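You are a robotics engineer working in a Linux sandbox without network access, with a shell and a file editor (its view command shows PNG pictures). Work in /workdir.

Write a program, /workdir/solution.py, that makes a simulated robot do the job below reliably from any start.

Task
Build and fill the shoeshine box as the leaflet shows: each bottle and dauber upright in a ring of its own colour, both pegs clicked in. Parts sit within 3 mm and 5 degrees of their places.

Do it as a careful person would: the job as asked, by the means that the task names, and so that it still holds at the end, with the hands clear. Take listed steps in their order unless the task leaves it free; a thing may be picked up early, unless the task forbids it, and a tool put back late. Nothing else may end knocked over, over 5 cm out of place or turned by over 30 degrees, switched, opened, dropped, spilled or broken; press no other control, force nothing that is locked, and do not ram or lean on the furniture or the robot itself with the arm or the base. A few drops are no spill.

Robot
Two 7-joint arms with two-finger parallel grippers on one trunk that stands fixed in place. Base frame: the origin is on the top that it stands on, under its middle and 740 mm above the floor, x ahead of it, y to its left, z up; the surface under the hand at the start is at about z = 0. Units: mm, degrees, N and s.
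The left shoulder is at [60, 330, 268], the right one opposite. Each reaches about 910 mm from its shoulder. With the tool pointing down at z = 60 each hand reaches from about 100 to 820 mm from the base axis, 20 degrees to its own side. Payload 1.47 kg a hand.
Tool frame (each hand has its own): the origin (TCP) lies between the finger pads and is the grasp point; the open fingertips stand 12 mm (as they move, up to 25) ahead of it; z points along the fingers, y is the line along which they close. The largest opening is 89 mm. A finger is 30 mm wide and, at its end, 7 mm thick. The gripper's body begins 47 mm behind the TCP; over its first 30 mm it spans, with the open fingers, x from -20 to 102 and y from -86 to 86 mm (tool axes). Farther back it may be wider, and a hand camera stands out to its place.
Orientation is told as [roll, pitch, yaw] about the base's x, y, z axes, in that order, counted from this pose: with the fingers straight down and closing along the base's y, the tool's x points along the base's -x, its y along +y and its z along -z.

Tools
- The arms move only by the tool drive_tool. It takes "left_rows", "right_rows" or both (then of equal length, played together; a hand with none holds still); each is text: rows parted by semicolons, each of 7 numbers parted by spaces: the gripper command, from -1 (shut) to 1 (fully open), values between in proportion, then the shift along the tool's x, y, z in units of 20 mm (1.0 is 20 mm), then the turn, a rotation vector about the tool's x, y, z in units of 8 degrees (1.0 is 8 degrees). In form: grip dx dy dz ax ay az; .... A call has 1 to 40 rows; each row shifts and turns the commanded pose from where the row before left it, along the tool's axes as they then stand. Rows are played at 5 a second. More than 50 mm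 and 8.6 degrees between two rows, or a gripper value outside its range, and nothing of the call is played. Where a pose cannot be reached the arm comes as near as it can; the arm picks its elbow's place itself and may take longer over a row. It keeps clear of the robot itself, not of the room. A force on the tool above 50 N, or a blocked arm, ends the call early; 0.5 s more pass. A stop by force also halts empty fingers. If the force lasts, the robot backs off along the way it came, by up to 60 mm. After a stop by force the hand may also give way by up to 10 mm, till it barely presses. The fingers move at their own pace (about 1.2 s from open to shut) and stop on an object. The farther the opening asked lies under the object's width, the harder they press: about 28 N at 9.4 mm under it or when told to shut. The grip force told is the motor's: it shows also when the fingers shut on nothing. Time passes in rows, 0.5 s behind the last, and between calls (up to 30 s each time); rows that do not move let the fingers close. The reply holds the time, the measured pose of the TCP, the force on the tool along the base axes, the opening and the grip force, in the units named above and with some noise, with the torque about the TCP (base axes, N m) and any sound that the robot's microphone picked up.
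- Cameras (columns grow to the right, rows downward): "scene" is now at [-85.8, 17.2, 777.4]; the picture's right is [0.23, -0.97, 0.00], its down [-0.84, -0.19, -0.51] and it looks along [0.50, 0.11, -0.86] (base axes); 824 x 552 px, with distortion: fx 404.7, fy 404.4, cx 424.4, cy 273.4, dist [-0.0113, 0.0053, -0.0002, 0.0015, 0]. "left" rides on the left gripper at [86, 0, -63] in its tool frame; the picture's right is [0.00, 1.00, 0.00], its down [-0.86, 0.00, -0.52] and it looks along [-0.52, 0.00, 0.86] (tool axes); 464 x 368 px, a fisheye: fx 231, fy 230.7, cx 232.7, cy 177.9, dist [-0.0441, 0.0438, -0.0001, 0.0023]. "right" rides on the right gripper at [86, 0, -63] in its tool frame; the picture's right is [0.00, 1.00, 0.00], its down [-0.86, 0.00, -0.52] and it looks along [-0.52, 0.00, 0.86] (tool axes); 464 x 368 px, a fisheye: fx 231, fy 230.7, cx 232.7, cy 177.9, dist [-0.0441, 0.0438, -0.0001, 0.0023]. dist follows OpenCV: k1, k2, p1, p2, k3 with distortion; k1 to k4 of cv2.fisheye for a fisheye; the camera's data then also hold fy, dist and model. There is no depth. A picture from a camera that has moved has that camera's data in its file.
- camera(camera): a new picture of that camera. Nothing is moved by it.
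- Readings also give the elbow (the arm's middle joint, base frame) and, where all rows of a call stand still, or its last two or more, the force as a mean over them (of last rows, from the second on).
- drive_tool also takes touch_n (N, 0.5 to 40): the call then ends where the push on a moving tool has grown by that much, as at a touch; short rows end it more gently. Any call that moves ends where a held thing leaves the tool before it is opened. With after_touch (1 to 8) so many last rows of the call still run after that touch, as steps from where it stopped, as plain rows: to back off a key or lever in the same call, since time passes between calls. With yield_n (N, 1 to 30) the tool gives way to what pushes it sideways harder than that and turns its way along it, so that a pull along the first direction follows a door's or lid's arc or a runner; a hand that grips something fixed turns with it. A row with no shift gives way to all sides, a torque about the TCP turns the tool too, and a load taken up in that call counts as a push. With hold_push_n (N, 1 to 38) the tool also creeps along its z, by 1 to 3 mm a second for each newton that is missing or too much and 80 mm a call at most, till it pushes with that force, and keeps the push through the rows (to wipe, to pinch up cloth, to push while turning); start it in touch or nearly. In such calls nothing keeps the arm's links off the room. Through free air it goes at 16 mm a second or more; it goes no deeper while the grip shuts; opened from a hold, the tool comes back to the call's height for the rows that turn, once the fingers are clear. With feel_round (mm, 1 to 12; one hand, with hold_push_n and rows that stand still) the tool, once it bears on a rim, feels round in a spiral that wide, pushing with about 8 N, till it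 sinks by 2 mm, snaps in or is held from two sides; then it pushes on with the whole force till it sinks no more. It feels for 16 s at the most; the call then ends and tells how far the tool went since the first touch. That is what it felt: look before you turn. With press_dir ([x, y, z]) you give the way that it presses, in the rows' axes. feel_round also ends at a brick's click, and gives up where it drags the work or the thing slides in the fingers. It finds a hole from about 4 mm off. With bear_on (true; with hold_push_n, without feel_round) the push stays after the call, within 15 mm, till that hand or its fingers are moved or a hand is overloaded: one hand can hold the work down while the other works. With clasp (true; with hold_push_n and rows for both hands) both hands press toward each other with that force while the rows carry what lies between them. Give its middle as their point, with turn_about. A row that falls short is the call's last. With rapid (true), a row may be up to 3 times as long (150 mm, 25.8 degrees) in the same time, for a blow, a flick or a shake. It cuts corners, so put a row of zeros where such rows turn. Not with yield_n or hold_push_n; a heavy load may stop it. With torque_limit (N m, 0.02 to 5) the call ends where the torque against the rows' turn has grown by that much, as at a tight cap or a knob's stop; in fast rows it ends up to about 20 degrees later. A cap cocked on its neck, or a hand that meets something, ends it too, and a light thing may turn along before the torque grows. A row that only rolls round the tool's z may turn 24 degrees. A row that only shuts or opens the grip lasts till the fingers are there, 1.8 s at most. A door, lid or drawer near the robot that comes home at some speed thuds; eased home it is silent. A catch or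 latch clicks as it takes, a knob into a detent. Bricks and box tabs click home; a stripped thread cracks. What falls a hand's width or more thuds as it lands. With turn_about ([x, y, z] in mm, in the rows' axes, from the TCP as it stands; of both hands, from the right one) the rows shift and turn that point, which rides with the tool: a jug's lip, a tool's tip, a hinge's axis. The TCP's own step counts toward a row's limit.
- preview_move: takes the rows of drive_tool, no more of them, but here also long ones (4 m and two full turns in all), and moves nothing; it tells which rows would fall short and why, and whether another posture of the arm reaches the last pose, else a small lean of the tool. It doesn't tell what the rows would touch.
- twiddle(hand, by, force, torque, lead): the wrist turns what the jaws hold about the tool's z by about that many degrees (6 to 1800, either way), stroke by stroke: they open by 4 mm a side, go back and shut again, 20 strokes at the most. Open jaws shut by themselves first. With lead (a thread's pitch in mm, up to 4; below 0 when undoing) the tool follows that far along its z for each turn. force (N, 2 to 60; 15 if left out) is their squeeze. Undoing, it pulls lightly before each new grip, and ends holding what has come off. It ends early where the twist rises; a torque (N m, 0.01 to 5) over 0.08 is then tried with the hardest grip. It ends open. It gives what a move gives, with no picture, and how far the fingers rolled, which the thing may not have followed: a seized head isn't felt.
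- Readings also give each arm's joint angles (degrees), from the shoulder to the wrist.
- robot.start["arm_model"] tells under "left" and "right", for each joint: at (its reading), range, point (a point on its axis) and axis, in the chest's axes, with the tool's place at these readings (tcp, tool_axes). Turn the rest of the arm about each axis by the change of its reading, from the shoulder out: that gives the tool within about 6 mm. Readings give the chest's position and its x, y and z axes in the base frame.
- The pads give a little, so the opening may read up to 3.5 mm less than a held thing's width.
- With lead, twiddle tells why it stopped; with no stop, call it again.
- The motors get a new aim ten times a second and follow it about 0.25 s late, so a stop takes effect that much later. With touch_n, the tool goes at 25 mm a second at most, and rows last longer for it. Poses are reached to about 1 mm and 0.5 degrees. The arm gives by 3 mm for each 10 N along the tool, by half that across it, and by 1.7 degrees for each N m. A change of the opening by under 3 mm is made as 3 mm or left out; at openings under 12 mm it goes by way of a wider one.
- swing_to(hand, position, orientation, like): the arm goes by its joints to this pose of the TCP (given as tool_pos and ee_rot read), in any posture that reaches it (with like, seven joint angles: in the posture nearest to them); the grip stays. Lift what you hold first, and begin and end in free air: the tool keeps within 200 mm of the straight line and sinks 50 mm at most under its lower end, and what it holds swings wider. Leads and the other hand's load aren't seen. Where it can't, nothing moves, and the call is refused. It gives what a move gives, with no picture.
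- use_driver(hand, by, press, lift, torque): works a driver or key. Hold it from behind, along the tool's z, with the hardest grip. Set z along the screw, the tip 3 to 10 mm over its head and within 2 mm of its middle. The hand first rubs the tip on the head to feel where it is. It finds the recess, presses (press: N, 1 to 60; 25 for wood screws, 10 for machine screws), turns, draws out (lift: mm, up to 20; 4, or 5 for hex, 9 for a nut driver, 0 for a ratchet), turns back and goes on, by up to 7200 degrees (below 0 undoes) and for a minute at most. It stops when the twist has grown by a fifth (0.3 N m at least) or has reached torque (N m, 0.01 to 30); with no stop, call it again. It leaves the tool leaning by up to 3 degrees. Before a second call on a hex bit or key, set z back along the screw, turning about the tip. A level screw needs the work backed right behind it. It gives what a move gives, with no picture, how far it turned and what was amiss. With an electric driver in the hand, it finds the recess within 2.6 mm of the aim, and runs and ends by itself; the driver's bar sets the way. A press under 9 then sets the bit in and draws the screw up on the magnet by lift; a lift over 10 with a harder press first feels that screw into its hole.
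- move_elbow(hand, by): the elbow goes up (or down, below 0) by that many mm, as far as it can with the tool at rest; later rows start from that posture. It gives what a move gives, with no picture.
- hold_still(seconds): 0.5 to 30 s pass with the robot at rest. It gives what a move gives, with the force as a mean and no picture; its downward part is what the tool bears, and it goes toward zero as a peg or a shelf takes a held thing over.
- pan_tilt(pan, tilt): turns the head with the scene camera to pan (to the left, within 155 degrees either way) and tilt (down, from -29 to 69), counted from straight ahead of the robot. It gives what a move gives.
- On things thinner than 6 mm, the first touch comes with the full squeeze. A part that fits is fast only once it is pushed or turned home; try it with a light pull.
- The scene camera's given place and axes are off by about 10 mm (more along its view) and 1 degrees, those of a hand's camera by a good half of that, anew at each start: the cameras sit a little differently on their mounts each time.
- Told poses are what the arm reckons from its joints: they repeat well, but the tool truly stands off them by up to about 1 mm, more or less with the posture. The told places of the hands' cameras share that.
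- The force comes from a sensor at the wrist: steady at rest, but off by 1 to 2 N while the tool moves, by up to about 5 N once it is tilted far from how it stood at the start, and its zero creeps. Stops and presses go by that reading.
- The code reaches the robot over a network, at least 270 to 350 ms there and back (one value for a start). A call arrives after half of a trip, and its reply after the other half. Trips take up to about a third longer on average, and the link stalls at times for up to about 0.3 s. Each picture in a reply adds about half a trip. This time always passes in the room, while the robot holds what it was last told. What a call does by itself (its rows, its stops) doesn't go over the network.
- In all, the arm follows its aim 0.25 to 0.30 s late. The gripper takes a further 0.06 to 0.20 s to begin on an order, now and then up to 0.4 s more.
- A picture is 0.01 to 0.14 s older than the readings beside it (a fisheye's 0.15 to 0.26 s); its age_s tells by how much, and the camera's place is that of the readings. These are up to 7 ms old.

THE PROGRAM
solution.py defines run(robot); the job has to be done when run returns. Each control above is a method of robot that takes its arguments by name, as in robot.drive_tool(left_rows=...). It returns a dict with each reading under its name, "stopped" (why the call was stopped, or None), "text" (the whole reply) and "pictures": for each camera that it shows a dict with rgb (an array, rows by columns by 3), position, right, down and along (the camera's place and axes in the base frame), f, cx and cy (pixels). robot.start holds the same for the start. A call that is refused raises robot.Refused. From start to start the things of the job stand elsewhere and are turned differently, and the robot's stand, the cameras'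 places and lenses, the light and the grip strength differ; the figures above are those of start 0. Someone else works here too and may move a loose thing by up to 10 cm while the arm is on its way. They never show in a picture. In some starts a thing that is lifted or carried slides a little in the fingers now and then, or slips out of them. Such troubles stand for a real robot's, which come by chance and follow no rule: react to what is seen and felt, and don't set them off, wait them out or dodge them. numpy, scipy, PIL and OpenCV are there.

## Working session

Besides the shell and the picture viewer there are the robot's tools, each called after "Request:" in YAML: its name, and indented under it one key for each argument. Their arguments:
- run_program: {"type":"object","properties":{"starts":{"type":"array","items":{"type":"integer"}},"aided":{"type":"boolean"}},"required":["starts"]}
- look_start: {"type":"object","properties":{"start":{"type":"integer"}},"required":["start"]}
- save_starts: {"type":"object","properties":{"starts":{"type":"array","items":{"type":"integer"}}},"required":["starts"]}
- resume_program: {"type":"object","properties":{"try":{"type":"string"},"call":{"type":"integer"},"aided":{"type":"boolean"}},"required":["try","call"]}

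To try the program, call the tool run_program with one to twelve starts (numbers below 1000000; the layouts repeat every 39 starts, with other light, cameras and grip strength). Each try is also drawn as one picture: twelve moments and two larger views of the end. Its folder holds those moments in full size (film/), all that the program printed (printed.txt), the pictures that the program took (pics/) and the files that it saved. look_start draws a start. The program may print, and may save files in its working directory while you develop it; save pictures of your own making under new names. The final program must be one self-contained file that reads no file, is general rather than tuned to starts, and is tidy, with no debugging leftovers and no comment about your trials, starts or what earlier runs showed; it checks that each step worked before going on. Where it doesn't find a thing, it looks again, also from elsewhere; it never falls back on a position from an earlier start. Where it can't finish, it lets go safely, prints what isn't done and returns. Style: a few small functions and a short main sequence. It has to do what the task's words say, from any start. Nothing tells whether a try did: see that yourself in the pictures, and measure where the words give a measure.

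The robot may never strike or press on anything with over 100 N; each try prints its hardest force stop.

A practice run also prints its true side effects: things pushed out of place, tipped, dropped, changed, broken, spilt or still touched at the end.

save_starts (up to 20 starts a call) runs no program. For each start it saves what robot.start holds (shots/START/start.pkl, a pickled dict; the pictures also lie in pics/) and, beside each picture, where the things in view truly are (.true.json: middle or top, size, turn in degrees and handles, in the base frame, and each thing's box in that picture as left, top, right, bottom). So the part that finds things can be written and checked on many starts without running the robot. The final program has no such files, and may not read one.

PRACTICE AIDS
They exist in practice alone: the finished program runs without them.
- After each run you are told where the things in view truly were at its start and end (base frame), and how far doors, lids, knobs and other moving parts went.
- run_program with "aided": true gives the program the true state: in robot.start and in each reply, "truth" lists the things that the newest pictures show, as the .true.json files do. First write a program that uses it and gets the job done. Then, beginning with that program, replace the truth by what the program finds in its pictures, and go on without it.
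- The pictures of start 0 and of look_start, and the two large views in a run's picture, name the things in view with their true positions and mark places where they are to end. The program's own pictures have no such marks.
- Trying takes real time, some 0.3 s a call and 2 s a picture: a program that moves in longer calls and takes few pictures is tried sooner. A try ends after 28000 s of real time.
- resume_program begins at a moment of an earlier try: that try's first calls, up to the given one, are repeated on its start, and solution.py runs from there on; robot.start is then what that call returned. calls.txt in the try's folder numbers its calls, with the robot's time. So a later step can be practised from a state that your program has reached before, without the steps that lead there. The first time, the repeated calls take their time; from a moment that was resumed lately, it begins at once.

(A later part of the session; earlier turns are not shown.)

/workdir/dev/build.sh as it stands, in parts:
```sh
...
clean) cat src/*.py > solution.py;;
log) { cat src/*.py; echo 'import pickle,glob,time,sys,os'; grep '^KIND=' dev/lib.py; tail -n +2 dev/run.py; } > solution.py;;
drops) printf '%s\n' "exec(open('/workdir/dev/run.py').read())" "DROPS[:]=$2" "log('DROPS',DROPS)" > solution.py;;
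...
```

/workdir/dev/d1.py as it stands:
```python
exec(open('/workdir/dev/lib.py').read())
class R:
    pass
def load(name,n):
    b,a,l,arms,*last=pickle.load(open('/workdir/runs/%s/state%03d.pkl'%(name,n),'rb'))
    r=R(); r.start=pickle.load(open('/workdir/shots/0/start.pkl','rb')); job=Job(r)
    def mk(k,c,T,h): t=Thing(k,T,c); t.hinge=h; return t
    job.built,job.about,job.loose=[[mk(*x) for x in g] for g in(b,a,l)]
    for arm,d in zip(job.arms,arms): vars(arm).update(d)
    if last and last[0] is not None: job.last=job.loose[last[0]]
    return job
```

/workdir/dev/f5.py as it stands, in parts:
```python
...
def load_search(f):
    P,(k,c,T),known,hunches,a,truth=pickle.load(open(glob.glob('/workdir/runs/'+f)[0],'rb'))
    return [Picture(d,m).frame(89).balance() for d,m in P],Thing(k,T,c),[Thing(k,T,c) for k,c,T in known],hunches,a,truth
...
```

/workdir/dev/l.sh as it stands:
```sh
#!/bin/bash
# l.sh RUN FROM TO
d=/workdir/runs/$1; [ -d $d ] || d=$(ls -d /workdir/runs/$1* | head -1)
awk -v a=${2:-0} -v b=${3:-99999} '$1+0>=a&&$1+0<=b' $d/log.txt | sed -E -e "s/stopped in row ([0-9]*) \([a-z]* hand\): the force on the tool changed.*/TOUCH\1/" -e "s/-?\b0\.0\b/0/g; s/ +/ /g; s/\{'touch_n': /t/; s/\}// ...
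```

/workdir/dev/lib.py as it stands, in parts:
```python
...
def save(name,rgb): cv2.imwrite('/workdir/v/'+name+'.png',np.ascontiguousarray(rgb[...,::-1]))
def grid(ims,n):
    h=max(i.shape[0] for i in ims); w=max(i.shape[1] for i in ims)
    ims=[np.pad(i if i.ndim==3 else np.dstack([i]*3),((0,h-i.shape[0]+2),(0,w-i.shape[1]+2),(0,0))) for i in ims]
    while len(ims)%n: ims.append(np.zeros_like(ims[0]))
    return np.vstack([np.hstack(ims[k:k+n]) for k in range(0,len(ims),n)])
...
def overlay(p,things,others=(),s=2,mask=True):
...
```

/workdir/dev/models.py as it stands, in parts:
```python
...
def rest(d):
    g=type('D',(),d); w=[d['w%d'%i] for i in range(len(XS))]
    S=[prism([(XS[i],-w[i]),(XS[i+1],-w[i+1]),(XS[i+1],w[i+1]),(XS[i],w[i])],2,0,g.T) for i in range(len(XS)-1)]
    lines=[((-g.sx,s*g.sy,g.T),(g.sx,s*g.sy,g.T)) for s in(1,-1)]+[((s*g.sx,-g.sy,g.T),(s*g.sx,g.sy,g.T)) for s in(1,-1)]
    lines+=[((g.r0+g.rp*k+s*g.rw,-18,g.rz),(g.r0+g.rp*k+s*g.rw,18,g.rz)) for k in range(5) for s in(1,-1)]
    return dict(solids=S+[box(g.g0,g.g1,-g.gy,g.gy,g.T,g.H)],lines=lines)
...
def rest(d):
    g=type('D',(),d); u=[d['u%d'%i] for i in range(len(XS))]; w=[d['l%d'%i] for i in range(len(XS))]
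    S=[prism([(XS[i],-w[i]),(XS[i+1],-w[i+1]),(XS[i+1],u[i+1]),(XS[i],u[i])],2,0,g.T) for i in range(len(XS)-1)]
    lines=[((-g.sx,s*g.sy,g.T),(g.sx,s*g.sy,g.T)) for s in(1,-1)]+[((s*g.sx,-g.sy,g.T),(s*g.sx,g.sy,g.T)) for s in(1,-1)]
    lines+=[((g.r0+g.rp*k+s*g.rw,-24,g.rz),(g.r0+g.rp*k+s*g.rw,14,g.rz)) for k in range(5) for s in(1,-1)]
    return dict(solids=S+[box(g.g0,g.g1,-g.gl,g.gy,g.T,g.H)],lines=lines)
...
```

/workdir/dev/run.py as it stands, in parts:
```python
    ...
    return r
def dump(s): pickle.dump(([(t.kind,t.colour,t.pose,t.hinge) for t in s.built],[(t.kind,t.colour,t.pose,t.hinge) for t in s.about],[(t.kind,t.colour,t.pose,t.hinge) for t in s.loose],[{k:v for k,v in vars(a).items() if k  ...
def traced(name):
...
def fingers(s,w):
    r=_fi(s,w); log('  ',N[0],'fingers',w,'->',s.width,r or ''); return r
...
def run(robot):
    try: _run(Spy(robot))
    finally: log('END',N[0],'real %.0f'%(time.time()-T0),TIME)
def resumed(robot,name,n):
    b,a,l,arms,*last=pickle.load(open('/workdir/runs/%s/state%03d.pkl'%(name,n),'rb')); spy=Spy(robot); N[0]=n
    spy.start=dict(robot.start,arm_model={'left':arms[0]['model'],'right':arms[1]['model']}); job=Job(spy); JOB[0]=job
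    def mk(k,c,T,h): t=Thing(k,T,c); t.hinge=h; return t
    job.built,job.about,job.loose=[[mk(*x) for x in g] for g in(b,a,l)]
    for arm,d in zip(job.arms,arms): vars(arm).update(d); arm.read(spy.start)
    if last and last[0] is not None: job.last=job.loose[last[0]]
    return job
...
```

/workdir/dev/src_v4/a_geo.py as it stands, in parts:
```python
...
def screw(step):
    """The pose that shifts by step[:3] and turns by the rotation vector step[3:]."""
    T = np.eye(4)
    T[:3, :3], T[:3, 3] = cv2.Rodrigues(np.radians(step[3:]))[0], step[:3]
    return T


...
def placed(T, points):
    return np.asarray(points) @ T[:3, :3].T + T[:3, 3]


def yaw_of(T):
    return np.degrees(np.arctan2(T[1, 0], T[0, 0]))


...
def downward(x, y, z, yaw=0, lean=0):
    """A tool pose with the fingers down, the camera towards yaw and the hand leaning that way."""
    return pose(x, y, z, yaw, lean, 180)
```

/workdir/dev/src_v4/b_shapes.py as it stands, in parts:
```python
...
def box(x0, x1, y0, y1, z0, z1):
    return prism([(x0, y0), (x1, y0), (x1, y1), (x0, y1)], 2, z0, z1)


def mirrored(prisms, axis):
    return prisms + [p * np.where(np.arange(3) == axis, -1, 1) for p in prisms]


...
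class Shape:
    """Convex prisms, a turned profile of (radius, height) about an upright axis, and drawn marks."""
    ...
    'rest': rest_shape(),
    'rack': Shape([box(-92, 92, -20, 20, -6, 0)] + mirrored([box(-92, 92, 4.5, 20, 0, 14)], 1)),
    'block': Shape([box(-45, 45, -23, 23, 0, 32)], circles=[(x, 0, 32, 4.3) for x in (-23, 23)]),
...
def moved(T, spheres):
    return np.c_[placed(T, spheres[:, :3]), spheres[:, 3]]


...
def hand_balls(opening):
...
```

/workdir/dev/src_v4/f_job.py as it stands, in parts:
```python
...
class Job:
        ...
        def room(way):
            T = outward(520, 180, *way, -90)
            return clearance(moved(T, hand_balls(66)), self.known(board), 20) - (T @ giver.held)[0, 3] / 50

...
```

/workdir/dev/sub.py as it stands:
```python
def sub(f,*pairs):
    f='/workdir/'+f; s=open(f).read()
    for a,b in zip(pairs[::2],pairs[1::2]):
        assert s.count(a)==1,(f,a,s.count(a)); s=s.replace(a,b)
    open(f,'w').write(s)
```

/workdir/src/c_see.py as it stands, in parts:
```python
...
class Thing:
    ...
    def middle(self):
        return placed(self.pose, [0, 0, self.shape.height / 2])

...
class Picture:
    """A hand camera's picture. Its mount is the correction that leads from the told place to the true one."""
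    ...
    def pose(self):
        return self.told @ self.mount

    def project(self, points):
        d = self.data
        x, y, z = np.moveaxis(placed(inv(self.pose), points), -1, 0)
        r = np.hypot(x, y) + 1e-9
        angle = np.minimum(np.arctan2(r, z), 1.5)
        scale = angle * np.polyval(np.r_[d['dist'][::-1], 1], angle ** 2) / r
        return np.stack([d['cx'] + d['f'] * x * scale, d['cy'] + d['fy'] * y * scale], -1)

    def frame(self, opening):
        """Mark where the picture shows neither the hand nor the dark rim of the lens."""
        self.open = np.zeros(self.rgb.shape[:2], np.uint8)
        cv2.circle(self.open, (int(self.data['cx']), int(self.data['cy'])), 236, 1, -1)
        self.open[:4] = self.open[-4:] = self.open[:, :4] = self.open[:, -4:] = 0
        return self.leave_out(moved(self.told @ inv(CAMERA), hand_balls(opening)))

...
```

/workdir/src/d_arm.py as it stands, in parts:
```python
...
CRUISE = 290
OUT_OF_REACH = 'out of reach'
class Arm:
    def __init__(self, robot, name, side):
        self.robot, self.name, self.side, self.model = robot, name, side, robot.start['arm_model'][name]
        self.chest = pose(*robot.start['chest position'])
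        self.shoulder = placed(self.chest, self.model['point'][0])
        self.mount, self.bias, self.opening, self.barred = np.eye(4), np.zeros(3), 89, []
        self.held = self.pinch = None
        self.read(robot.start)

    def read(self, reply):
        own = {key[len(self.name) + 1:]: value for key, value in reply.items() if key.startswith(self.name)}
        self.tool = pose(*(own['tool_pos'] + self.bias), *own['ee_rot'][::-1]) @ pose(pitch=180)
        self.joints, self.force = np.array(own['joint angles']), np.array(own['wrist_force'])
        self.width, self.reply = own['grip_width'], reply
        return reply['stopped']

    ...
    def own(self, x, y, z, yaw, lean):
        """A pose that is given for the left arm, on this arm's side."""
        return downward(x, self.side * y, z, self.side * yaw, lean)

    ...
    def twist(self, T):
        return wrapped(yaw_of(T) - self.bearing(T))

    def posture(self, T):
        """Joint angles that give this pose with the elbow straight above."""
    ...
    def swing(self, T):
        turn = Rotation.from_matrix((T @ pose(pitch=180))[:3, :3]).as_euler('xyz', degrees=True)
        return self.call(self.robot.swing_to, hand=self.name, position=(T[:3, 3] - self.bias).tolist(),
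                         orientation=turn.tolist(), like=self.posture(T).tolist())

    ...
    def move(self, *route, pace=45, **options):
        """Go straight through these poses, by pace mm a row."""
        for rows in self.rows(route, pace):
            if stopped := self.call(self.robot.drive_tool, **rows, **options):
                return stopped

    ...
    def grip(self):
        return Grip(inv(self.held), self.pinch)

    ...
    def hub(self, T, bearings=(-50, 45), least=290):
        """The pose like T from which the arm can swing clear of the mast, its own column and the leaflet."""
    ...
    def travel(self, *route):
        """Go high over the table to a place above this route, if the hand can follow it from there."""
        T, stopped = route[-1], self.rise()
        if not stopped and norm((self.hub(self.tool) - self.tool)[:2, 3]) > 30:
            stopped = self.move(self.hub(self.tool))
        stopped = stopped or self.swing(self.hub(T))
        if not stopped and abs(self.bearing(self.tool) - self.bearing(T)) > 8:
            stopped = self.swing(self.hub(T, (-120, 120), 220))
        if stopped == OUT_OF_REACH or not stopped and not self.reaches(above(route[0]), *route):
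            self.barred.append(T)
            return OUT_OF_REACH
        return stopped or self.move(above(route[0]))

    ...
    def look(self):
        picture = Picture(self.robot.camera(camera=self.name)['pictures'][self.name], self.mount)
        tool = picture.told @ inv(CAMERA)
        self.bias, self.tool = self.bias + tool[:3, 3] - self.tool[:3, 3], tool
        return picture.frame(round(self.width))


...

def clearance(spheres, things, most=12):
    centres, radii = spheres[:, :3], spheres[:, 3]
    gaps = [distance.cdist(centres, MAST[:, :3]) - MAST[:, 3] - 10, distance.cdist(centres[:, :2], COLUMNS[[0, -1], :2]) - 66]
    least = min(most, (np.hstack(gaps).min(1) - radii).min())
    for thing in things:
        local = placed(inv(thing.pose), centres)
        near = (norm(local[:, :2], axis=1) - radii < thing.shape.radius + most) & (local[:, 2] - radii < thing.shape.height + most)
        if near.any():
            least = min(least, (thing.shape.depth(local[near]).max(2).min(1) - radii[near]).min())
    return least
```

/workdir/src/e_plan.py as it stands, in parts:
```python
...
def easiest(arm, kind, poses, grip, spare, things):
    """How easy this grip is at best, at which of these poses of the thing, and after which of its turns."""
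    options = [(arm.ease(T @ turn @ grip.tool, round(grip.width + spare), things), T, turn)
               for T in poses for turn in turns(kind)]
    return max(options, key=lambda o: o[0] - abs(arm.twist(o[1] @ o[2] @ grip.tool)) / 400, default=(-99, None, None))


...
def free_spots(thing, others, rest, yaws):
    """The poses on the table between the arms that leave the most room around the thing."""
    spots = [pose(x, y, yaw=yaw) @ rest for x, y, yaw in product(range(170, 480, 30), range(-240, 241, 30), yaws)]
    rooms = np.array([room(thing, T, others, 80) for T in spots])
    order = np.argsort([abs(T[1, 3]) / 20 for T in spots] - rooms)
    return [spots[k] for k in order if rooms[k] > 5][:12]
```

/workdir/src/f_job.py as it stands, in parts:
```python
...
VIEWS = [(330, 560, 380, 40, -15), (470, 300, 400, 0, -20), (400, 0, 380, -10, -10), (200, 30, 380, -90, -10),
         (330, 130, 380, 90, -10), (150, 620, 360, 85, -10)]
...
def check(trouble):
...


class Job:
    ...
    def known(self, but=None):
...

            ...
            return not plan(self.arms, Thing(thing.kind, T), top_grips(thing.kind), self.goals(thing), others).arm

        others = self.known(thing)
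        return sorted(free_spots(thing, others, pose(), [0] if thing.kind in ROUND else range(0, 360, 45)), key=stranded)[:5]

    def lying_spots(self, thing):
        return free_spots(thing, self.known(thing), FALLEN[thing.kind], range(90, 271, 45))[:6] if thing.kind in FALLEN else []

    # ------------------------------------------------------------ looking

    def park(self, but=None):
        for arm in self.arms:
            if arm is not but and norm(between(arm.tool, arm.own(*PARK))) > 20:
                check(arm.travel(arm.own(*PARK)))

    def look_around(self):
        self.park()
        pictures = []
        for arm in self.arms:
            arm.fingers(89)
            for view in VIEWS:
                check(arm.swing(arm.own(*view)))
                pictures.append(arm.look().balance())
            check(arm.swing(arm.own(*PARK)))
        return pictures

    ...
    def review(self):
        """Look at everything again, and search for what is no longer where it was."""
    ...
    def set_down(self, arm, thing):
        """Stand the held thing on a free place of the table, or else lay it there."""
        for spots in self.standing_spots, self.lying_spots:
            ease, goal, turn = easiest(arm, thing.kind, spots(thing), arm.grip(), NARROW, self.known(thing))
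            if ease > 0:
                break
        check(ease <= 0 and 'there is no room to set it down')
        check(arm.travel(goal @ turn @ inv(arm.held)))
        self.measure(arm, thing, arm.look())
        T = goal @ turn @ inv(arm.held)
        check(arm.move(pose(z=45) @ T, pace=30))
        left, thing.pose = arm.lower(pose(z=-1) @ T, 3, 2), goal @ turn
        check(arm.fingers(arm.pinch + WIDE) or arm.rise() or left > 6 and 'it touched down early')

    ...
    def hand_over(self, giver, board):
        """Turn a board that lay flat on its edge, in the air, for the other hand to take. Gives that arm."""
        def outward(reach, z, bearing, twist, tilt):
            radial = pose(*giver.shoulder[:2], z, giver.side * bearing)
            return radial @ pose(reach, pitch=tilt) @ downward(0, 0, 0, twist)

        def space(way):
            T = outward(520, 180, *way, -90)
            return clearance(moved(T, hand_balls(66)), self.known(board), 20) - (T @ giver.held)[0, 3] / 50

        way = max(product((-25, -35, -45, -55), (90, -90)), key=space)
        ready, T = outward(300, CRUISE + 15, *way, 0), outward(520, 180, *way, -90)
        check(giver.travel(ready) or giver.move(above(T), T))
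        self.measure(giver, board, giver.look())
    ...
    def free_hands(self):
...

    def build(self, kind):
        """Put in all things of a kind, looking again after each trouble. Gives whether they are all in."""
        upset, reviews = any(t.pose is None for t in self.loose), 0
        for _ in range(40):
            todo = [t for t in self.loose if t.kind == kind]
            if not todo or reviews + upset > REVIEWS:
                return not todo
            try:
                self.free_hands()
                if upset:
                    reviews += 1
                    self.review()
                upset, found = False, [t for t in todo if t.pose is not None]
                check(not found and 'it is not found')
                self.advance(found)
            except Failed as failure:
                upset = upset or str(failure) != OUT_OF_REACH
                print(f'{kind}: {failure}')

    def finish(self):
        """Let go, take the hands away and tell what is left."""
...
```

```bash
cd /workdir; W=200 dev/l.sh 035_start143 536 560 | head -40; grep -h REFUSED runs/03[0-5]*/log.txt | cut -d' ' -f2- | sort | uniq -c; cat > dev/t1.py <<'E'
exec(open('/workdir/dev/d1.py').read())
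job=load('035_start143',548); arm=job.arms[0]; t=job.last
print(t.pose, arm.held); T=t.pose@inv(arm.held); print(T, arm.posture(T), arm.posture(arm.hub(T)))
for sp in job.standing_spots, job.lying_spots:
    e,goal,turn=easiest(arm,t.kind,sp(t),arm.grip(),NARROW,job.known(t)); print(e)
    if e>0: G=goal@turn@inv(arm.held); print(G,arm.twist(G),arm.posture(G),arm.posture(arm.hub(G)))
E
python3 dev/t1.py
```

```text
540 take left peg [452.3 -259.7 29.2] twist-8 lean-61 w8
 546 fit1 peg [-0.9 -0.6 0 0 0 0] q0.45 err[-0.3 -2.4 0.5] tilt179/180
 547 l t5 [450.3 -260.2 29.3] F [0.3 -0.2 -2.1] M [-0.2, -0.1, 0] w 24.0 
 547 lower -0.7
 548 fingers 0 -> 8.0 
548 set_down left peg
551 swing_to REFUSED it found no way there; nothing moved
551 set_down FAILED out of reach
551 set_down left peg
552 swing_to REFUSED it found no way there; nothing moved
552 set_down FAILED out of reach
552 set_down left peg
553 swing_to REFUSED it found no way there; nothing moved
553 set_down FAILED out of reach
553 set_down left peg
554 swing_to REFUSED it found no way there; nothing moved
554 set_down FAILED out of reach
554 set_down left peg
555 swing_to REFUSED it found no way there; nothing moved
555 set_down FAILED out of reach
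555 set_down left peg
556 swing_to REFUSED it found no way there; nothing moved
556 set_down FAILED out of reach
556 set_down left peg
557 swing_to REFUSED it found no way there; nothing moved
557 set_down FAILED out of reach
557 set_down left peg
557 set_down FAILED there is no room to set it down
557 set_down left peg
557 set_down FAILED there is no room to set it down
557 set_down left peg
557 set_down FAILED there is no room to set it down
557 set_down left peg
557 set_down FAILED there is no room to set it down
557 set_down left peg
557 set_down FAILED there is no room to set it down
557 set_down left peg
557 set_down FAILED there is no room to set it down
557 set_down left peg
557 set_down FAILED there is no room to set it down
     20 swing_to REFUSED it found no way there; nothing moved
[[   0.44   -0.9     0.    462.63]
 [  -0.9    -0.44   -0.01 -283.25]
 [   0.01    0.     -1.     41.95]
 [   0.      0.      0.      1.  ]] [[ 0.5  -0.   -0.87 24.29]
 [ 0.    1.   -0.   -0.67]
 [ 0.87  0.    0.5  16.52]
 [ 0.    0.    0.    1.  ]]
[[   0.22   -0.9     0.38  450.39]
 [  -0.44   -0.44   -0.78 -259.97]
 [   0.87    0.     -0.49   28.86]
 [   0.      0.      0.      1.  ]] [ 51.43  57.33   0.   103.6  -16.36 -42.21   6.34] [  62.24  -35.09    0.    152.96  110.38   -4.41 -107.82]
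-99
12.0
[[  0.77   0.    -0.64 211.92]
 [  0.    -1.    -0.   -60.78]
 [ -0.64  -0.    -0.77  32.03]
 [  0.     0.     0.     1.  ]] 69.0957988311149 [ 53.69  27.41   0.   118.47  34.72  64.94  30.2 ] [ 32.15   5.43   0.   101.89  30.2   99.01  48.88]
```

```bash
cd /workdir; cat dev/f5.py; python3 dev/f5.py '035_start152/search187*'; ls runs/035_start152/search*
```

```text
exec(open('/workdir/dev/lib.py').read())
def load_search(f):
    P,(k,c,T),known,hunches,a,truth=pickle.load(open(glob.glob('/workdir/runs/'+f)[0],'rb'))
    return [Picture(d,m).frame(89).balance() for d,m in P],Thing(k,T,c),[Thing(k,T,c) for k,c,T in known],hunches,a,truth
def crop(p,t,K,n=50,s=4):
    im=overlay(p,[t],K,s)[::-1,::-1]; u=(p.project(t.middle())+.5)*s
    return cv2.getRectSubPix(np.ascontiguousarray(im),(2*n*s,2*n*s),tuple(u))
if __name__=='__main__':
    ims=[]
    for f in sys.argv[1:]:
        P,t,K,h,a,tr=load_search(f); print(len(P),[(p.pose[:3,3]-t.middle()).round() for p in P])
        ims+=[crop(p,t,K) for p in P[:3]]
    save('a',grid(ims,3))
3 [array([-86.,  60., 184.]), array([ 95.,  45., 184.]), array([  -9., -105.,  184.])]
runs/035_start152/search081_board.pkl
runs/035_start152/search100_board.pkl
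runs/035_start152/search146_board.pkl
runs/035_start152/search166_board.pkl
runs/035_start152/search187_board.pkl
runs/035_start152/search231_board.pkl
runs/035_start152/search251_board.pkl
runs/035_start152/search265_board.pkl
runs/035_start152/search309_board.pkl
runs/035_start152/search329_board.pkl
runs/035_start152/search343_board.pkl
runs/035_start152/search377_board.pkl
runs/035_start152/search397_board.pkl
runs/035_start152/search413_board.pkl
```

```bash
cd /workdir; cat > dev/t2.py <<'E'
exec(open('/workdir/dev/f5.py').read().split("if __name__")[0])
P,t,K,h,a,tr=load_search('035_start152/search187*')
print([(o['name'],o['centre'],o['yaw'],o['tilt']) for o in tr if 'board' in o['name'] or 'rack' in o['name']])
R=[k for k in K if k.kind=='rack']; print([r.pose[:3,3] for r in R])
ims=[]
for p in P:
    im=cv2.resize((255*(p.rgb/255.)**.8).astype(np.uint8),None,fx=2,fy=2,interpolation=cv2.INTER_CUBIC); u=(p.project(t.middle())+.5)*2
    ims.append(cv2.getRectSubPix(im,(600,460),tuple(u)))
p=P[2]; im=overlay(p,R,[],2)[::-1,::-1]; ims.append(cv2.getRectSubPix(np.ascontiguousarray(im),(600,460),tuple((p.project(t.middle())+.5)*2)))
save('a',grid(ims,2))
E
python3 dev/t2.py
```

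```text
[('side board', [237.0, -240.0, 31.0], -90.0, 9), ('side board', [258.0, -225.0, 27.0], -90.0, 41)]
[array([ 291.94, -240.34,    6.  ]), array([ 241.78, -239.9 ,    6.  ])]
```

View /workdir/v/a.png

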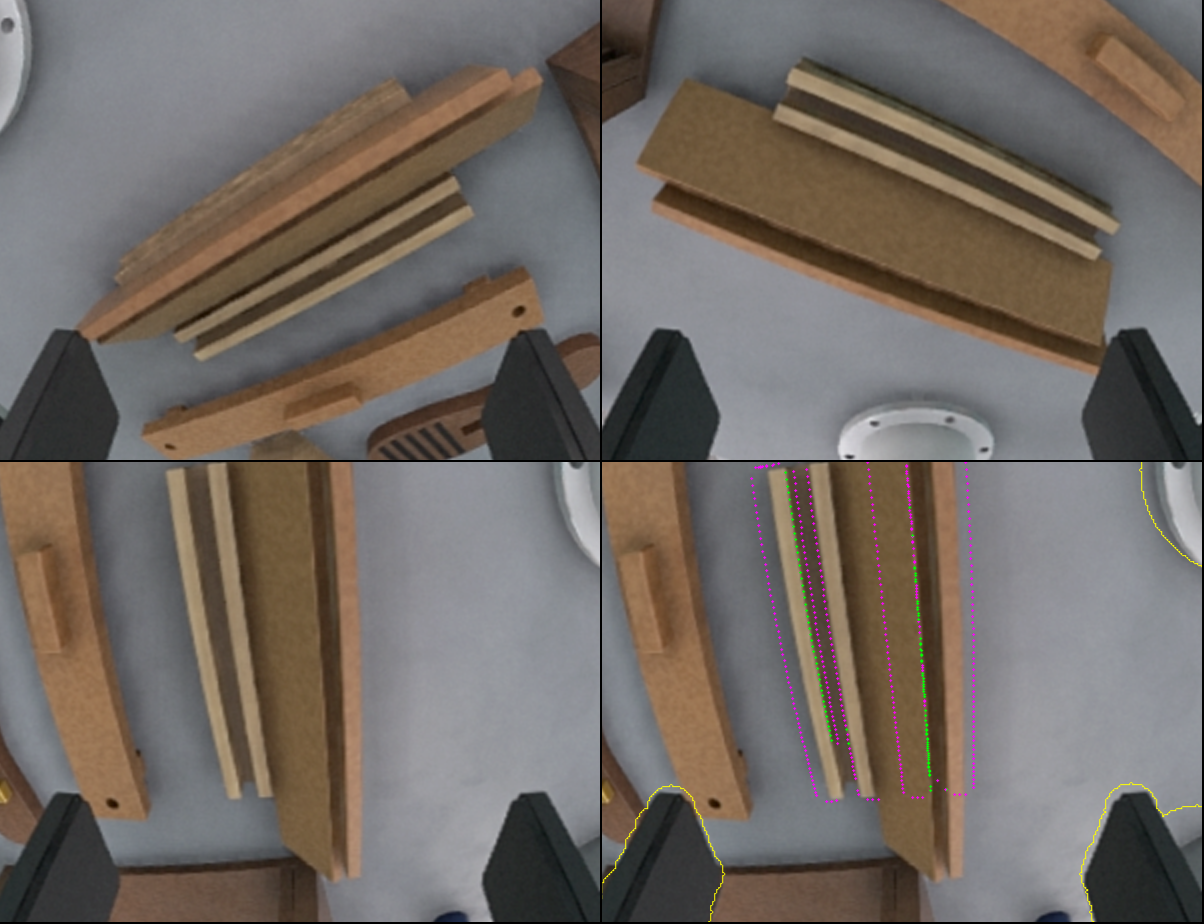

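```bash
cd /workdir; cp -r src dev/src_v5; cat dev/sub.py; cat > dev/t2.py <<'E'
exec(open('/workdir/dev/f5.py').read().split("if __name__")[0])
P,t,K,h,a,tr=load_search('035_start152/search187*')
P2=load_search('035_start152/search166*')[0]
R=[k for k in K if k.kind=='rack'][0]; B=[Thing('board',pose(258,-225,27,-90,0,-41)@pose(z=-25))]
res=[]
for L,o,i,top in product((88,90,92),(13,14,15),(5,6,7),(12,14,16)):
    SHAPES['rack']=Shape([box(-L,L,-o,o,-6,0)]+mirrored([box(-L,L,i,o,0,top)],1)); r=Thing('rack',R.pose)
    res.append((fit({r:(3,3,.3,0,0,1)},P+P2,[],(4,2,2))[0],L,o,i,top,r.pose[:3,3].round(1)))
for r in sorted(res,key=lambda r:-r[0])[:6]: print(r)
E
python3 dev/t2.py
```

```text
def sub(f,*pairs):
    f='/workdir/'+f; s=open(f).read()
    for a,b in zip(pairs[::2],pairs[1::2]):
        assert s.count(a)==1,(f,a,s.count(a)); s=s.replace(a,b)
    open(f,'w').write(s)
(np.float64(0.8700738916256158), 90, 13, 5, 12, array([ 291.4, -239.9,    7.5]))
(np.float64(0.8679846938775511), 88, 13, 5, 12, array([ 291.4, -241.9,    7.5]))
(np.float64(0.8658610271903323), 92, 13, 5, 12, array([ 291.4, -237.9,    7.6]))
(np.float64(0.8526676456191875), 90, 13, 5, 16, array([ 291.5, -239.9,    4.4]))
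(np.float64(0.8526570048309179), 92, 13, 5, 16, array([ 291.4, -243.2,    4.4]))
(np.float64(0.8522842639593908), 88, 13, 5, 16, array([ 291.5, -241.9,    4.4]))
```

```bash
cd /workdir; for d in runs/03[0-5]*; do [ -f $d/log.txt ] && awk -v d=$(basename $d) '/^[0-9]+ (take|put|set_down|drag|press|review|hand_over)/&&!/FAILED/{p=q; q=substr($0,1,75)} /REFUSED/{print d,$1,"|",p,"|",q}' $d/log.txt; done | grep -v start143 | cut -c1-190
```

```text
033_start41 258 | 247 take left blue dauber [122.2 178.9 85.2] twist128 lean-15 w17 | 255 put left blue dauber
033_start41 259 | 247 take left blue dauber [122.2 178.9 85.2] twist128 lean-15 w17 | 255 put left blue dauber
033_start41 260 | 247 take left blue dauber [122.2 178.9 85.2] twist128 lean-15 w17 | 255 put left blue dauber
033_start54 284 | 209 put left black bottle | 210 review
033_start54 402 | 317 put left red bottle | 319 review
033_start54 404 | 317 put left red bottle | 319 review
033_start54 406 | 317 put left red bottle | 319 review
033_start54 457 | 436 put left red bottle | 454 take right black bottle [-326.8 -90.8 78.7] twist-140 lean-47 w36
034_start101 81 | 70 take right board [240.8 -236.8 58.6] twist-117 lean-30 w8 | 78 put right board
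034_start87 526 | 520 set_down left black dauber | 524 set_down left black dauber
035_start132 754 | 747 set_down right peg | 752 set_down right peg
035_start140 146 | 135 take right board [240.6 -236.1 58.6] twist-117 lean-30 w8 | 143 put right board
035_start146 248 | 238 take left board [573.4 -62.6 202.5] twist108 lean15 w8 | 247 set_down right board
```

```bash
cd /workdir; cat > dev/t3.py <<'E'
exec(open('/workdir/dev/sub.py').read())
sub('src/b_shapes.py',"Shape([box(-92, 92, -20, 20, -6, 0)] + mirrored([box(-92, 92, 4.5, 20, 0, 14)], 1))","Shape([box(-90, 90, -13, 13, -6, 0)] + mirrored([box(-90, 90, 5, 13, 0, 14)], 1))")
sub('src/d_arm.py',
"self.mount, self.bias, self.opening, self.barred = np.eye(4), np.zeros(3), 89, []","self.mount, self.opening, self.barred = np.eye(4), 89, []",
"pose(*(own['tool_pos'] + self.bias), *own","pose(*own['tool_pos'], *own",
"position=(T[:3, 3] - self.bias).tolist(),","position=T[:3, 3].tolist(),",
"""        stopped = stopped or self.swing(self.hub(T))
""","""        stopped = stopped or self.swing(self.hub(T))
        if stopped == OUT_OF_REACH:
            stopped = self.move(upright(self.tool)) or self.swing(upright(self.hub(T)))
""",
"""        picture = Picture(self.robot.camera(camera=self.name)['pictures'][self.name], self.mount)
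        tool = picture.told @ inv(CAMERA)
        self.bias, self.tool = self.bias + tool[:3, 3] - self.tool[:3, 3], tool
        return picture.frame(round(self.width))
""","""        \"\"\"A picture, placed by the last reading of the tool, which has to be at rest.\"\"\"
        data = self.robot.camera(camera=self.name)['pictures'][self.name]
        return Picture({**data, 'position': (self.tool @ CAMERA)[:3, 3]}, self.mount).frame(round(self.width))
""",
"""def clearance(""","""def upright(T):
    return downward(*T[:2, 3], CRUISE + 90, yaw_of(T))


def clearance(""")
sub('src/f_job.py',
"""            arm.fingers(89)
            for view in VIEWS:
                check(arm.swing(arm.own(*view)))
""","""            for view in VIEWS:
                check(arm.swing(arm.own(*view)) or arm.fingers(89))
""",
"""    # ------------------------------------------------------------ looking
""","""    def any_spots(self, thing):
        lowest = placed(thing.pose, thing.shape.lines[:, :3])[:, 2].min()
        return free_spots(thing, self.known(thing), pose(*-thing.middle()[:2], -lowest) @ thing.pose, range(0, 360, 45))

    # ------------------------------------------------------------ looking
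""",
'''"""Stand the held thing on a free place of the table, or else lay it there."""
        for spots in self.standing_spots, self.lying_spots:''','''"""Put the held thing on a free place of the table: standing, or else lying, or else tilted as it was."""
        for spots in self.standing_spots, self.lying_spots, self.any_spots:''',
"""        def outward(reach, z, bearing, twist, tilt):
            radial = pose(*giver.shoulder[:2], z, giver.side * bearing)
            return radial @ pose(reach, pitch=tilt) @ downward(0, 0, 0, twist)

        def space(way):
            T = outward(520, 180, *way, -90)
            return clearance(moved(T, hand_balls(66)), self.known(board), 20) - (T @ giver.held)[0, 3] / 50

        way = max(product((-25, -35, -45, -55), (90, -90)), key=space)
        ready, T = outward(300, CRUISE + 15, *way, 0), outward(520, 180, *way, -90)
""","""        def outward(reach, z, bearing, twist):
            return pose(*giver.shoulder[:2], z, giver.side * bearing) @ pose(reach, pitch=-90) @ downward(0, 0, 0, twist)

        def space(way):
            T, others = outward(520, 180, *way), self.known(board)
            least = min(clearance(moved(T, hand_balls(66)), others, 20), room(board, T @ giver.held, others, 20))
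            return least - (T @ giver.held)[0, 3] / 50

        way = max(product((-25, -35, -45, -55), (90, -90)), key=space)
        flat = [outward(300, CRUISE + 15, *way) @ screw(np.r_[0, 0, 0, roll * giver.held[:3, 0]]) for roll in (90, -90)]
        ready, T = min(flat, key=lambda T: T[2, 2]), outward(520, 180, *way)
""",
"""                self.free_hands()
                if upset:
                    reviews += 1
                    self.review()
""","""                reviews += upset
                self.free_hands()
                if upset:
                    self.review()
""")
sub('dev/run.py',"('mount','bias','opening'","('mount','opening'")
E
python3 dev/t3.py; grep -n bias src/*.py; sed -n '/def look_around/,/return pictures/p' src/f_job.py
```

```text
    def look_around(self):
        self.park()
        pictures = []
        for arm in self.arms:
            for view in VIEWS:
                check(arm.swing(arm.own(*view)) or arm.fingers(89))
                pictures.append(arm.look().balance())
            check(arm.swing(arm.own(*PARK)))
        return pictures
```

```bash
cd /workdir; cat > solution.py <<'E'
exec(open('/workdir/dev/run.py').read())
def run(robot):
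    job=resumed(robot,'035_start146',218)
    for kind in 'board','plate':
        if not job.build(kind): break
    job.finish()
E
sed -n '216,220p' runs/035_start146/calls.txt; ls runs/035_start146/state*
```

```text
216 490.3 s drive_tool
217 492.4 s drive_tool
218 492.7 s camera
219 505.2 s drive_tool
220 507.7 s drive_tool
runs/035_start146/state036.pkl
runs/035_start146/state044.pkl
runs/035_start146/state102.pkl
runs/035_start146/state111.pkl
runs/035_start146/state121.pkl
runs/035_start146/state134.pkl
runs/035_start146/state218.pkl
runs/035_start146/state222.pkl
runs/035_start146/state224.pkl
runs/035_start146/state231.pkl
runs/035_start146/state245.pkl
runs/035_start146/state246.pkl
runs/035_start146/state248.pkl
```

Request:
resume_program:
  try: "035_start146"
  call: 218
  aided: true

```text
start 146: the program ran to its end; ended at 1877 s after 609 calls; force stops 1, the hardest at 50 N; side effects: shine side is still touched; picture: runs/037_start146/film.png
truly, at the start (base frame, mm): shoeshine frame middle [274.0, 43.0, 75.0], turned -84.0 degrees; side board middle [190.0, -290.0, 31.0], turned -90.0 degrees; side board middle [240.0, -290.0, 31.0], turned -90.0 degrees; cream bottle middle [187.0, 354.0, 44.0], turned 54.0 degrees; cream dauber middle [413.0, 201.0, 43.0], turned -71.0 degrees; cream bottle middle [120.0, 69.0, 44.0], turned -22.0 degrees; cream dauber middle [277.0, 394.0, 43.0], turned 28.0 degrees; cream bottle middle [302.0, 568.0, 44.0], turned 96.0 degrees; cream dauber middle [348.0, 415.0, 43.0], turned 114.0 degrees; cream bottle middle [412.0, 130.0, 44.0], turned 72.0 degrees; cream dauber middle [303.0, 338.0, 43.0], turned 4.0 degrees; hole plate middle [499.0, 408.0, 16.0], turned -110.0 degrees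; top bar middle [293.0, -331.0, 19.0], turned -92.0 degrees; footrest middle [377.0, -244.0, 14.0], turned -94.0 degrees; lock peg middle [536.0, -277.0, 21.0], turned 29.0 degrees; lock peg middle [472.0, -284.0, 21.0], turned -169.0 degrees
truly, at the end (base frame, mm): shoeshine frame middle [271.0, 57.0, 75.0], turned -83.0 degrees; side board middle [317.0, -10.0, 316.0], turned -134.0 degrees; side board middle [496.0, -165.0, 4.0], turned 94.0 degrees; cream bottle middle [187.0, 354.0, 44.0], turned 54.0 degrees; cream dauber middle [413.0, 201.0, 43.0], turned -71.0 degrees; cream bottle middle [120.0, 69.0, 44.0], turned -22.0 degrees; cream dauber middle [277.0, 394.0, 43.0], turned 28.0 degrees; cream dauber middle [348.0, 415.0, 43.0], turned 114.0 degrees; cream bottle middle [412.0, 130.0, 44.0], turned 72.0 degrees; cream dauber middle [303.0, 338.0, 43.0], turned 4.0 degrees; hole plate middle [499.0, 408.0, 16.0], turned -110.0 degrees; top bar middle [293.0, -331.0, 19.0], turned -92.0 degrees; footrest middle [377.0, -244.0, 14.0], turned -94.0 degrees; lock peg middle [536.0, -277.0, 21.0], turned 28.0 degrees; lock peg middle [472.0, -287.0, 12.0], turned -155.0 degrees; leaflet middle [616.0, 12.0, 133.0], turned -88.0 degrees
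board: out of reach
board: out of reach
board: stopped in row 16 (right hand): the held thing left the tool; the commanded pose is now the measured one
board: stopped in row 16 (left hand): the force on the tool passed its limit at 50 N (the readings are from after the stop); the commanded pose is now the measured one
board: stopped in row 16 (left hand): the arm was blocked (hand on something outside); the commanded pose is now the measured one
board: it touched down early
board: it is not seen where it was
board: stopped in row 16 (left hand): the arm was blocked; the commanded pose is now the measured one
the hands are not parked: out of reach
not done: plate, rest, bar, board, board, black bottle, brown bottle, red bottle, blue bottle, black dauber, brown dauber, red dauber, blue dauber, peg, peg
```

```bash
cd /workdir; W=190 dev/l.sh 037_start146 218 700 | grep -v ' fingers \| lower \|search12' | head -90
```

```text
219 take right board [220.1 -354.4 49.1] twist-83 lean-45 w50
 222 right hand would fall short: row 9 (row 9: the arm would meet the robot's body; short by 9.0 mm and 0 degrees; no clear posture reaches the last pose from here; it does with the tool tu
222 take FAILED out of reach
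222 take right board [219.9 -386.4 49.1] twist-72 lean-45 w50
 224 right hand would fall short: row 9 (row 9: the arm would meet the robot's body; short by 10.0 mm and 0 degrees; no clear posture reaches the last pose from here; it does with the tool t
224 take FAILED out of reach
224 take right board [219.8 -397.7 49.2] twist114 lean-45 w50
 229 fit1 board [0.4 -0.3 -0.8 0 0 -0.2] q0.86 err[-0.4 -0.4 -0.2] tilt89/90
 230 r t5 [220.1 -398.1 48.3] F [0.6 -0.2 0.2] M [0, 0.07, 0.06] w 65.6 
231 hand_over right board
234 swing_to REFUSED it found no way there; nothing moved
 239 r { [531.0 -109.2 182.6] F [0.2 -0.4 0.3] M [-0.02, 0.04, 0.07] w 28.4 stopped in row 16 (right hand): the held thing left the tool; the commanded pose is now the measured one
239 hand_over FAILED stopped in row 16 (right hand): the held thing left the tool; the commanded pose is now the measured one
240 review
303 search3 board q2.50 [468.6 65.8 5.9] err[0.6 0.8 1.9] tilt90/90 5s
329 search3 board q1.80 [502.1 -166.7 20.2] err[0.1 0.3 1.2] tilt53/126 5s
348 search3 peg q1.71 [474.9 -286.0 15.5] err[0.9 0 1.5] tilt53/54 3s
353 take left board [460.6 -13.7 26.7] twist125 lean0 w50
 359 fit1 board [0.6 -0.7 -1.0 0 0 -0.1] q0.98 err[1.1 0.2 0.9] tilt90/90
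 360 l t5 [460.4 -14.2 25.8] F [-0.8 0.8 1.4] M [-0.13, -0.11, 0.01] w 66.0 
361 hand_over left board
 367 l { [426.8 -36.5 262.0] F [1.9 4.1 0.5] M [0.15, 0.09, -0.6] w 50.0 stopped in row 16 (left hand): the force on the tool passed its limit at 50 N (the readings are from after the stop);
367 hand_over FAILED stopped in row 16 (left hand): the force on the tool passed its limit at 50 N (the readings are from after the stop); the commanded pose is now the measured one
368 set_down left board
370 swing_to REFUSED it found no way there; nothing moved
 375 fit1 board [0 -0.1 0.2 0 -0.1 0.1] q0.94 err[0.3 0 2.2] tilt90/90
377 NEWPLACE side board [439.0, -30.0, 5.0] [0, 10.0] -90.0 tools [440.5 49.4 69.3] [289.0 -710.7 360.2]
 377 l t3 [439.9 49.5 26.3] F [-0.5 0.6 1.4] M [-0.04, -0.14, -0.01] w 50.0 TOUCH23
379 review
442 search3 board q2.53 [439.1 -29.9 4.5] err[0.1 0.1 0.5] tilt89/90 6s
463 search3 board q2.00 [500.2 -165.9 17.9] err[0.2 0.1 0.9] tilt54/125 5s
482 search3 peg q1.71 [473.9 -286.1 15.1] err[0.9 -0.1 1.1] tilt54/56 2s
487 take left board [438.8 51.5 29.6] twist-53 lean30 w50
 493 fit1 board [0 -0.4 -0.7 0 0 -0.2] q1.00 err[0.1 -0.4 -0.2] tilt89/90
 494 l t5 [438.9 52.4 28.8] F [-1.0 1.0 0.9] M [-0.19, -0.13, -0.08] w 66.0 
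495 hand_over left board
 501 l { [423.3 -42.8 265.7] F [1.9 4.4 0.6] M [0.05, 0.15, -0.63] w 50.0 stopped in row 16 (left hand): the arm was blocked (hand on something outside); the commanded pose is now the measur
501 hand_over FAILED stopped in row 16 (left hand): the arm was blocked (hand on something outside); the commanded pose is now the measured one
502 set_down left board
504 swing_to REFUSED it found no way there; nothing moved
 509 fit1 board [-0.1 0.7 -0.6 0 0 0] q0.85 err[-0.6 0.3 1.5] tilt90/89
511 NEWPLACE side board [414.0, 26.0, 53.0] [0, 107.0] -90.0 tools [414.1 107.0 83.8] [290.9 -709.4 360.7]
 511 l t3 [414.4 107.0 81.0] F [-1.1 0.4 3.3] M [-0.28, -0.16, -0.1] w 49.6 TOUCH3
513 set_down FAILED it touched down early
513 review
575 search3 board q2.46 [414.1 26.7 54.8] err[0.1 0.7 1.8] tilt89/90 5s
601 search3 board q2.09 [500.1 -166.8 18.9] err[0.1 -0.8 1.9] tilt55/125 5s
632 search4 blue bottle q1.34 [412.4 129.7 45.0] err[0.4 -0.3 1.0] tilt0/0 5s
655 search3 peg q1.68 [473.7 -286.2 15.0] err[0.7 -0.2 1.0] tilt55/56 2s
655 take right board [523.1 -228.8 34.3] twist53 lean-17 w8
660 NEWPLACE side board [496.0, -165.0, 4.0] [0, 8.0] 94.0 tools [290.9 709.8 360.2] [522.9 -228.7 289.9]
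 661 fit1 board [8.1 -0.9 -0.2 0 0 3.3] q0.11 err[12.2 -2.7 14.6] tilt55/90
661 take FAILED it is not seen where it was
662 review
```

View /workdir/runs/037_start146/film.png

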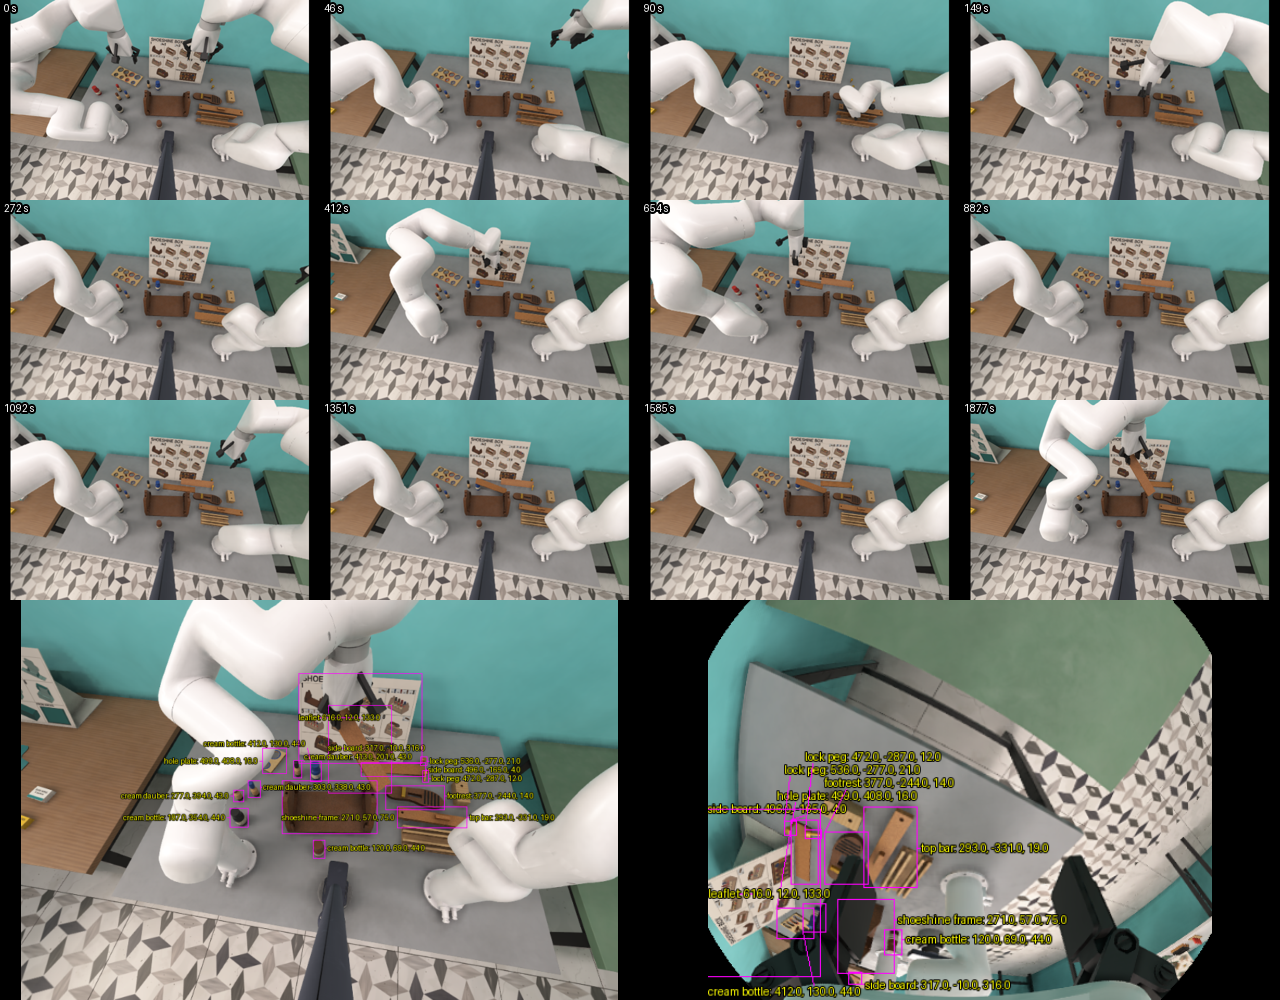

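```bash
cd /workdir; W=260 dev/l.sh 037_start146 740 900 | grep -v ' fingers \| lower \|search12' | tail -12; grep -c hand_over runs/0*/log.txt | grep -v ':0'
```

```text
781 search4 blue bottle q1.32 [412.4 129.6 45.1] err[0.4 -0.4 1.1] tilt0/0 5s
804 search3 peg q1.54 [471.3 -286.3 11.6] err[-0.7 0.7 -0.4] tilt67/63 2s
809 take left board [413.7 89.4 108.6] twist-56 lean-7 w50
 815 fit1 board [0 0.1 -1.1 0 0 -0.1] q1.00 err[0.2 0.9 1.0] tilt89/90
 816 l t5 [413.7 89.8 106.9] F [-0.5 1.5 2.7] M [-0.2, -0.06, 0.03] w 66.0 
817 hand_over left board
 822 l { [427.0 -38.8 217.3] F [2.0 4.8 1.8] M [0.26, 0.25, -0.68] w 50.0 stopped in row 16 (left hand): the arm was blocked; the commanded pose is now the measured one
822 hand_over FAILED stopped in row 16 (left hand): the arm was blocked; the commanded pose is now the measured one
823 set_down left board
825 swing_to REFUSED it found no way there; nothing moved
827 swing_to REFUSED it found no way there; nothing moved
827 set_down FAILED out of reach
runs/027_start3/log.txt:1
runs/035_start146/log.txt:2
runs/037_start146/log.txt:8
```

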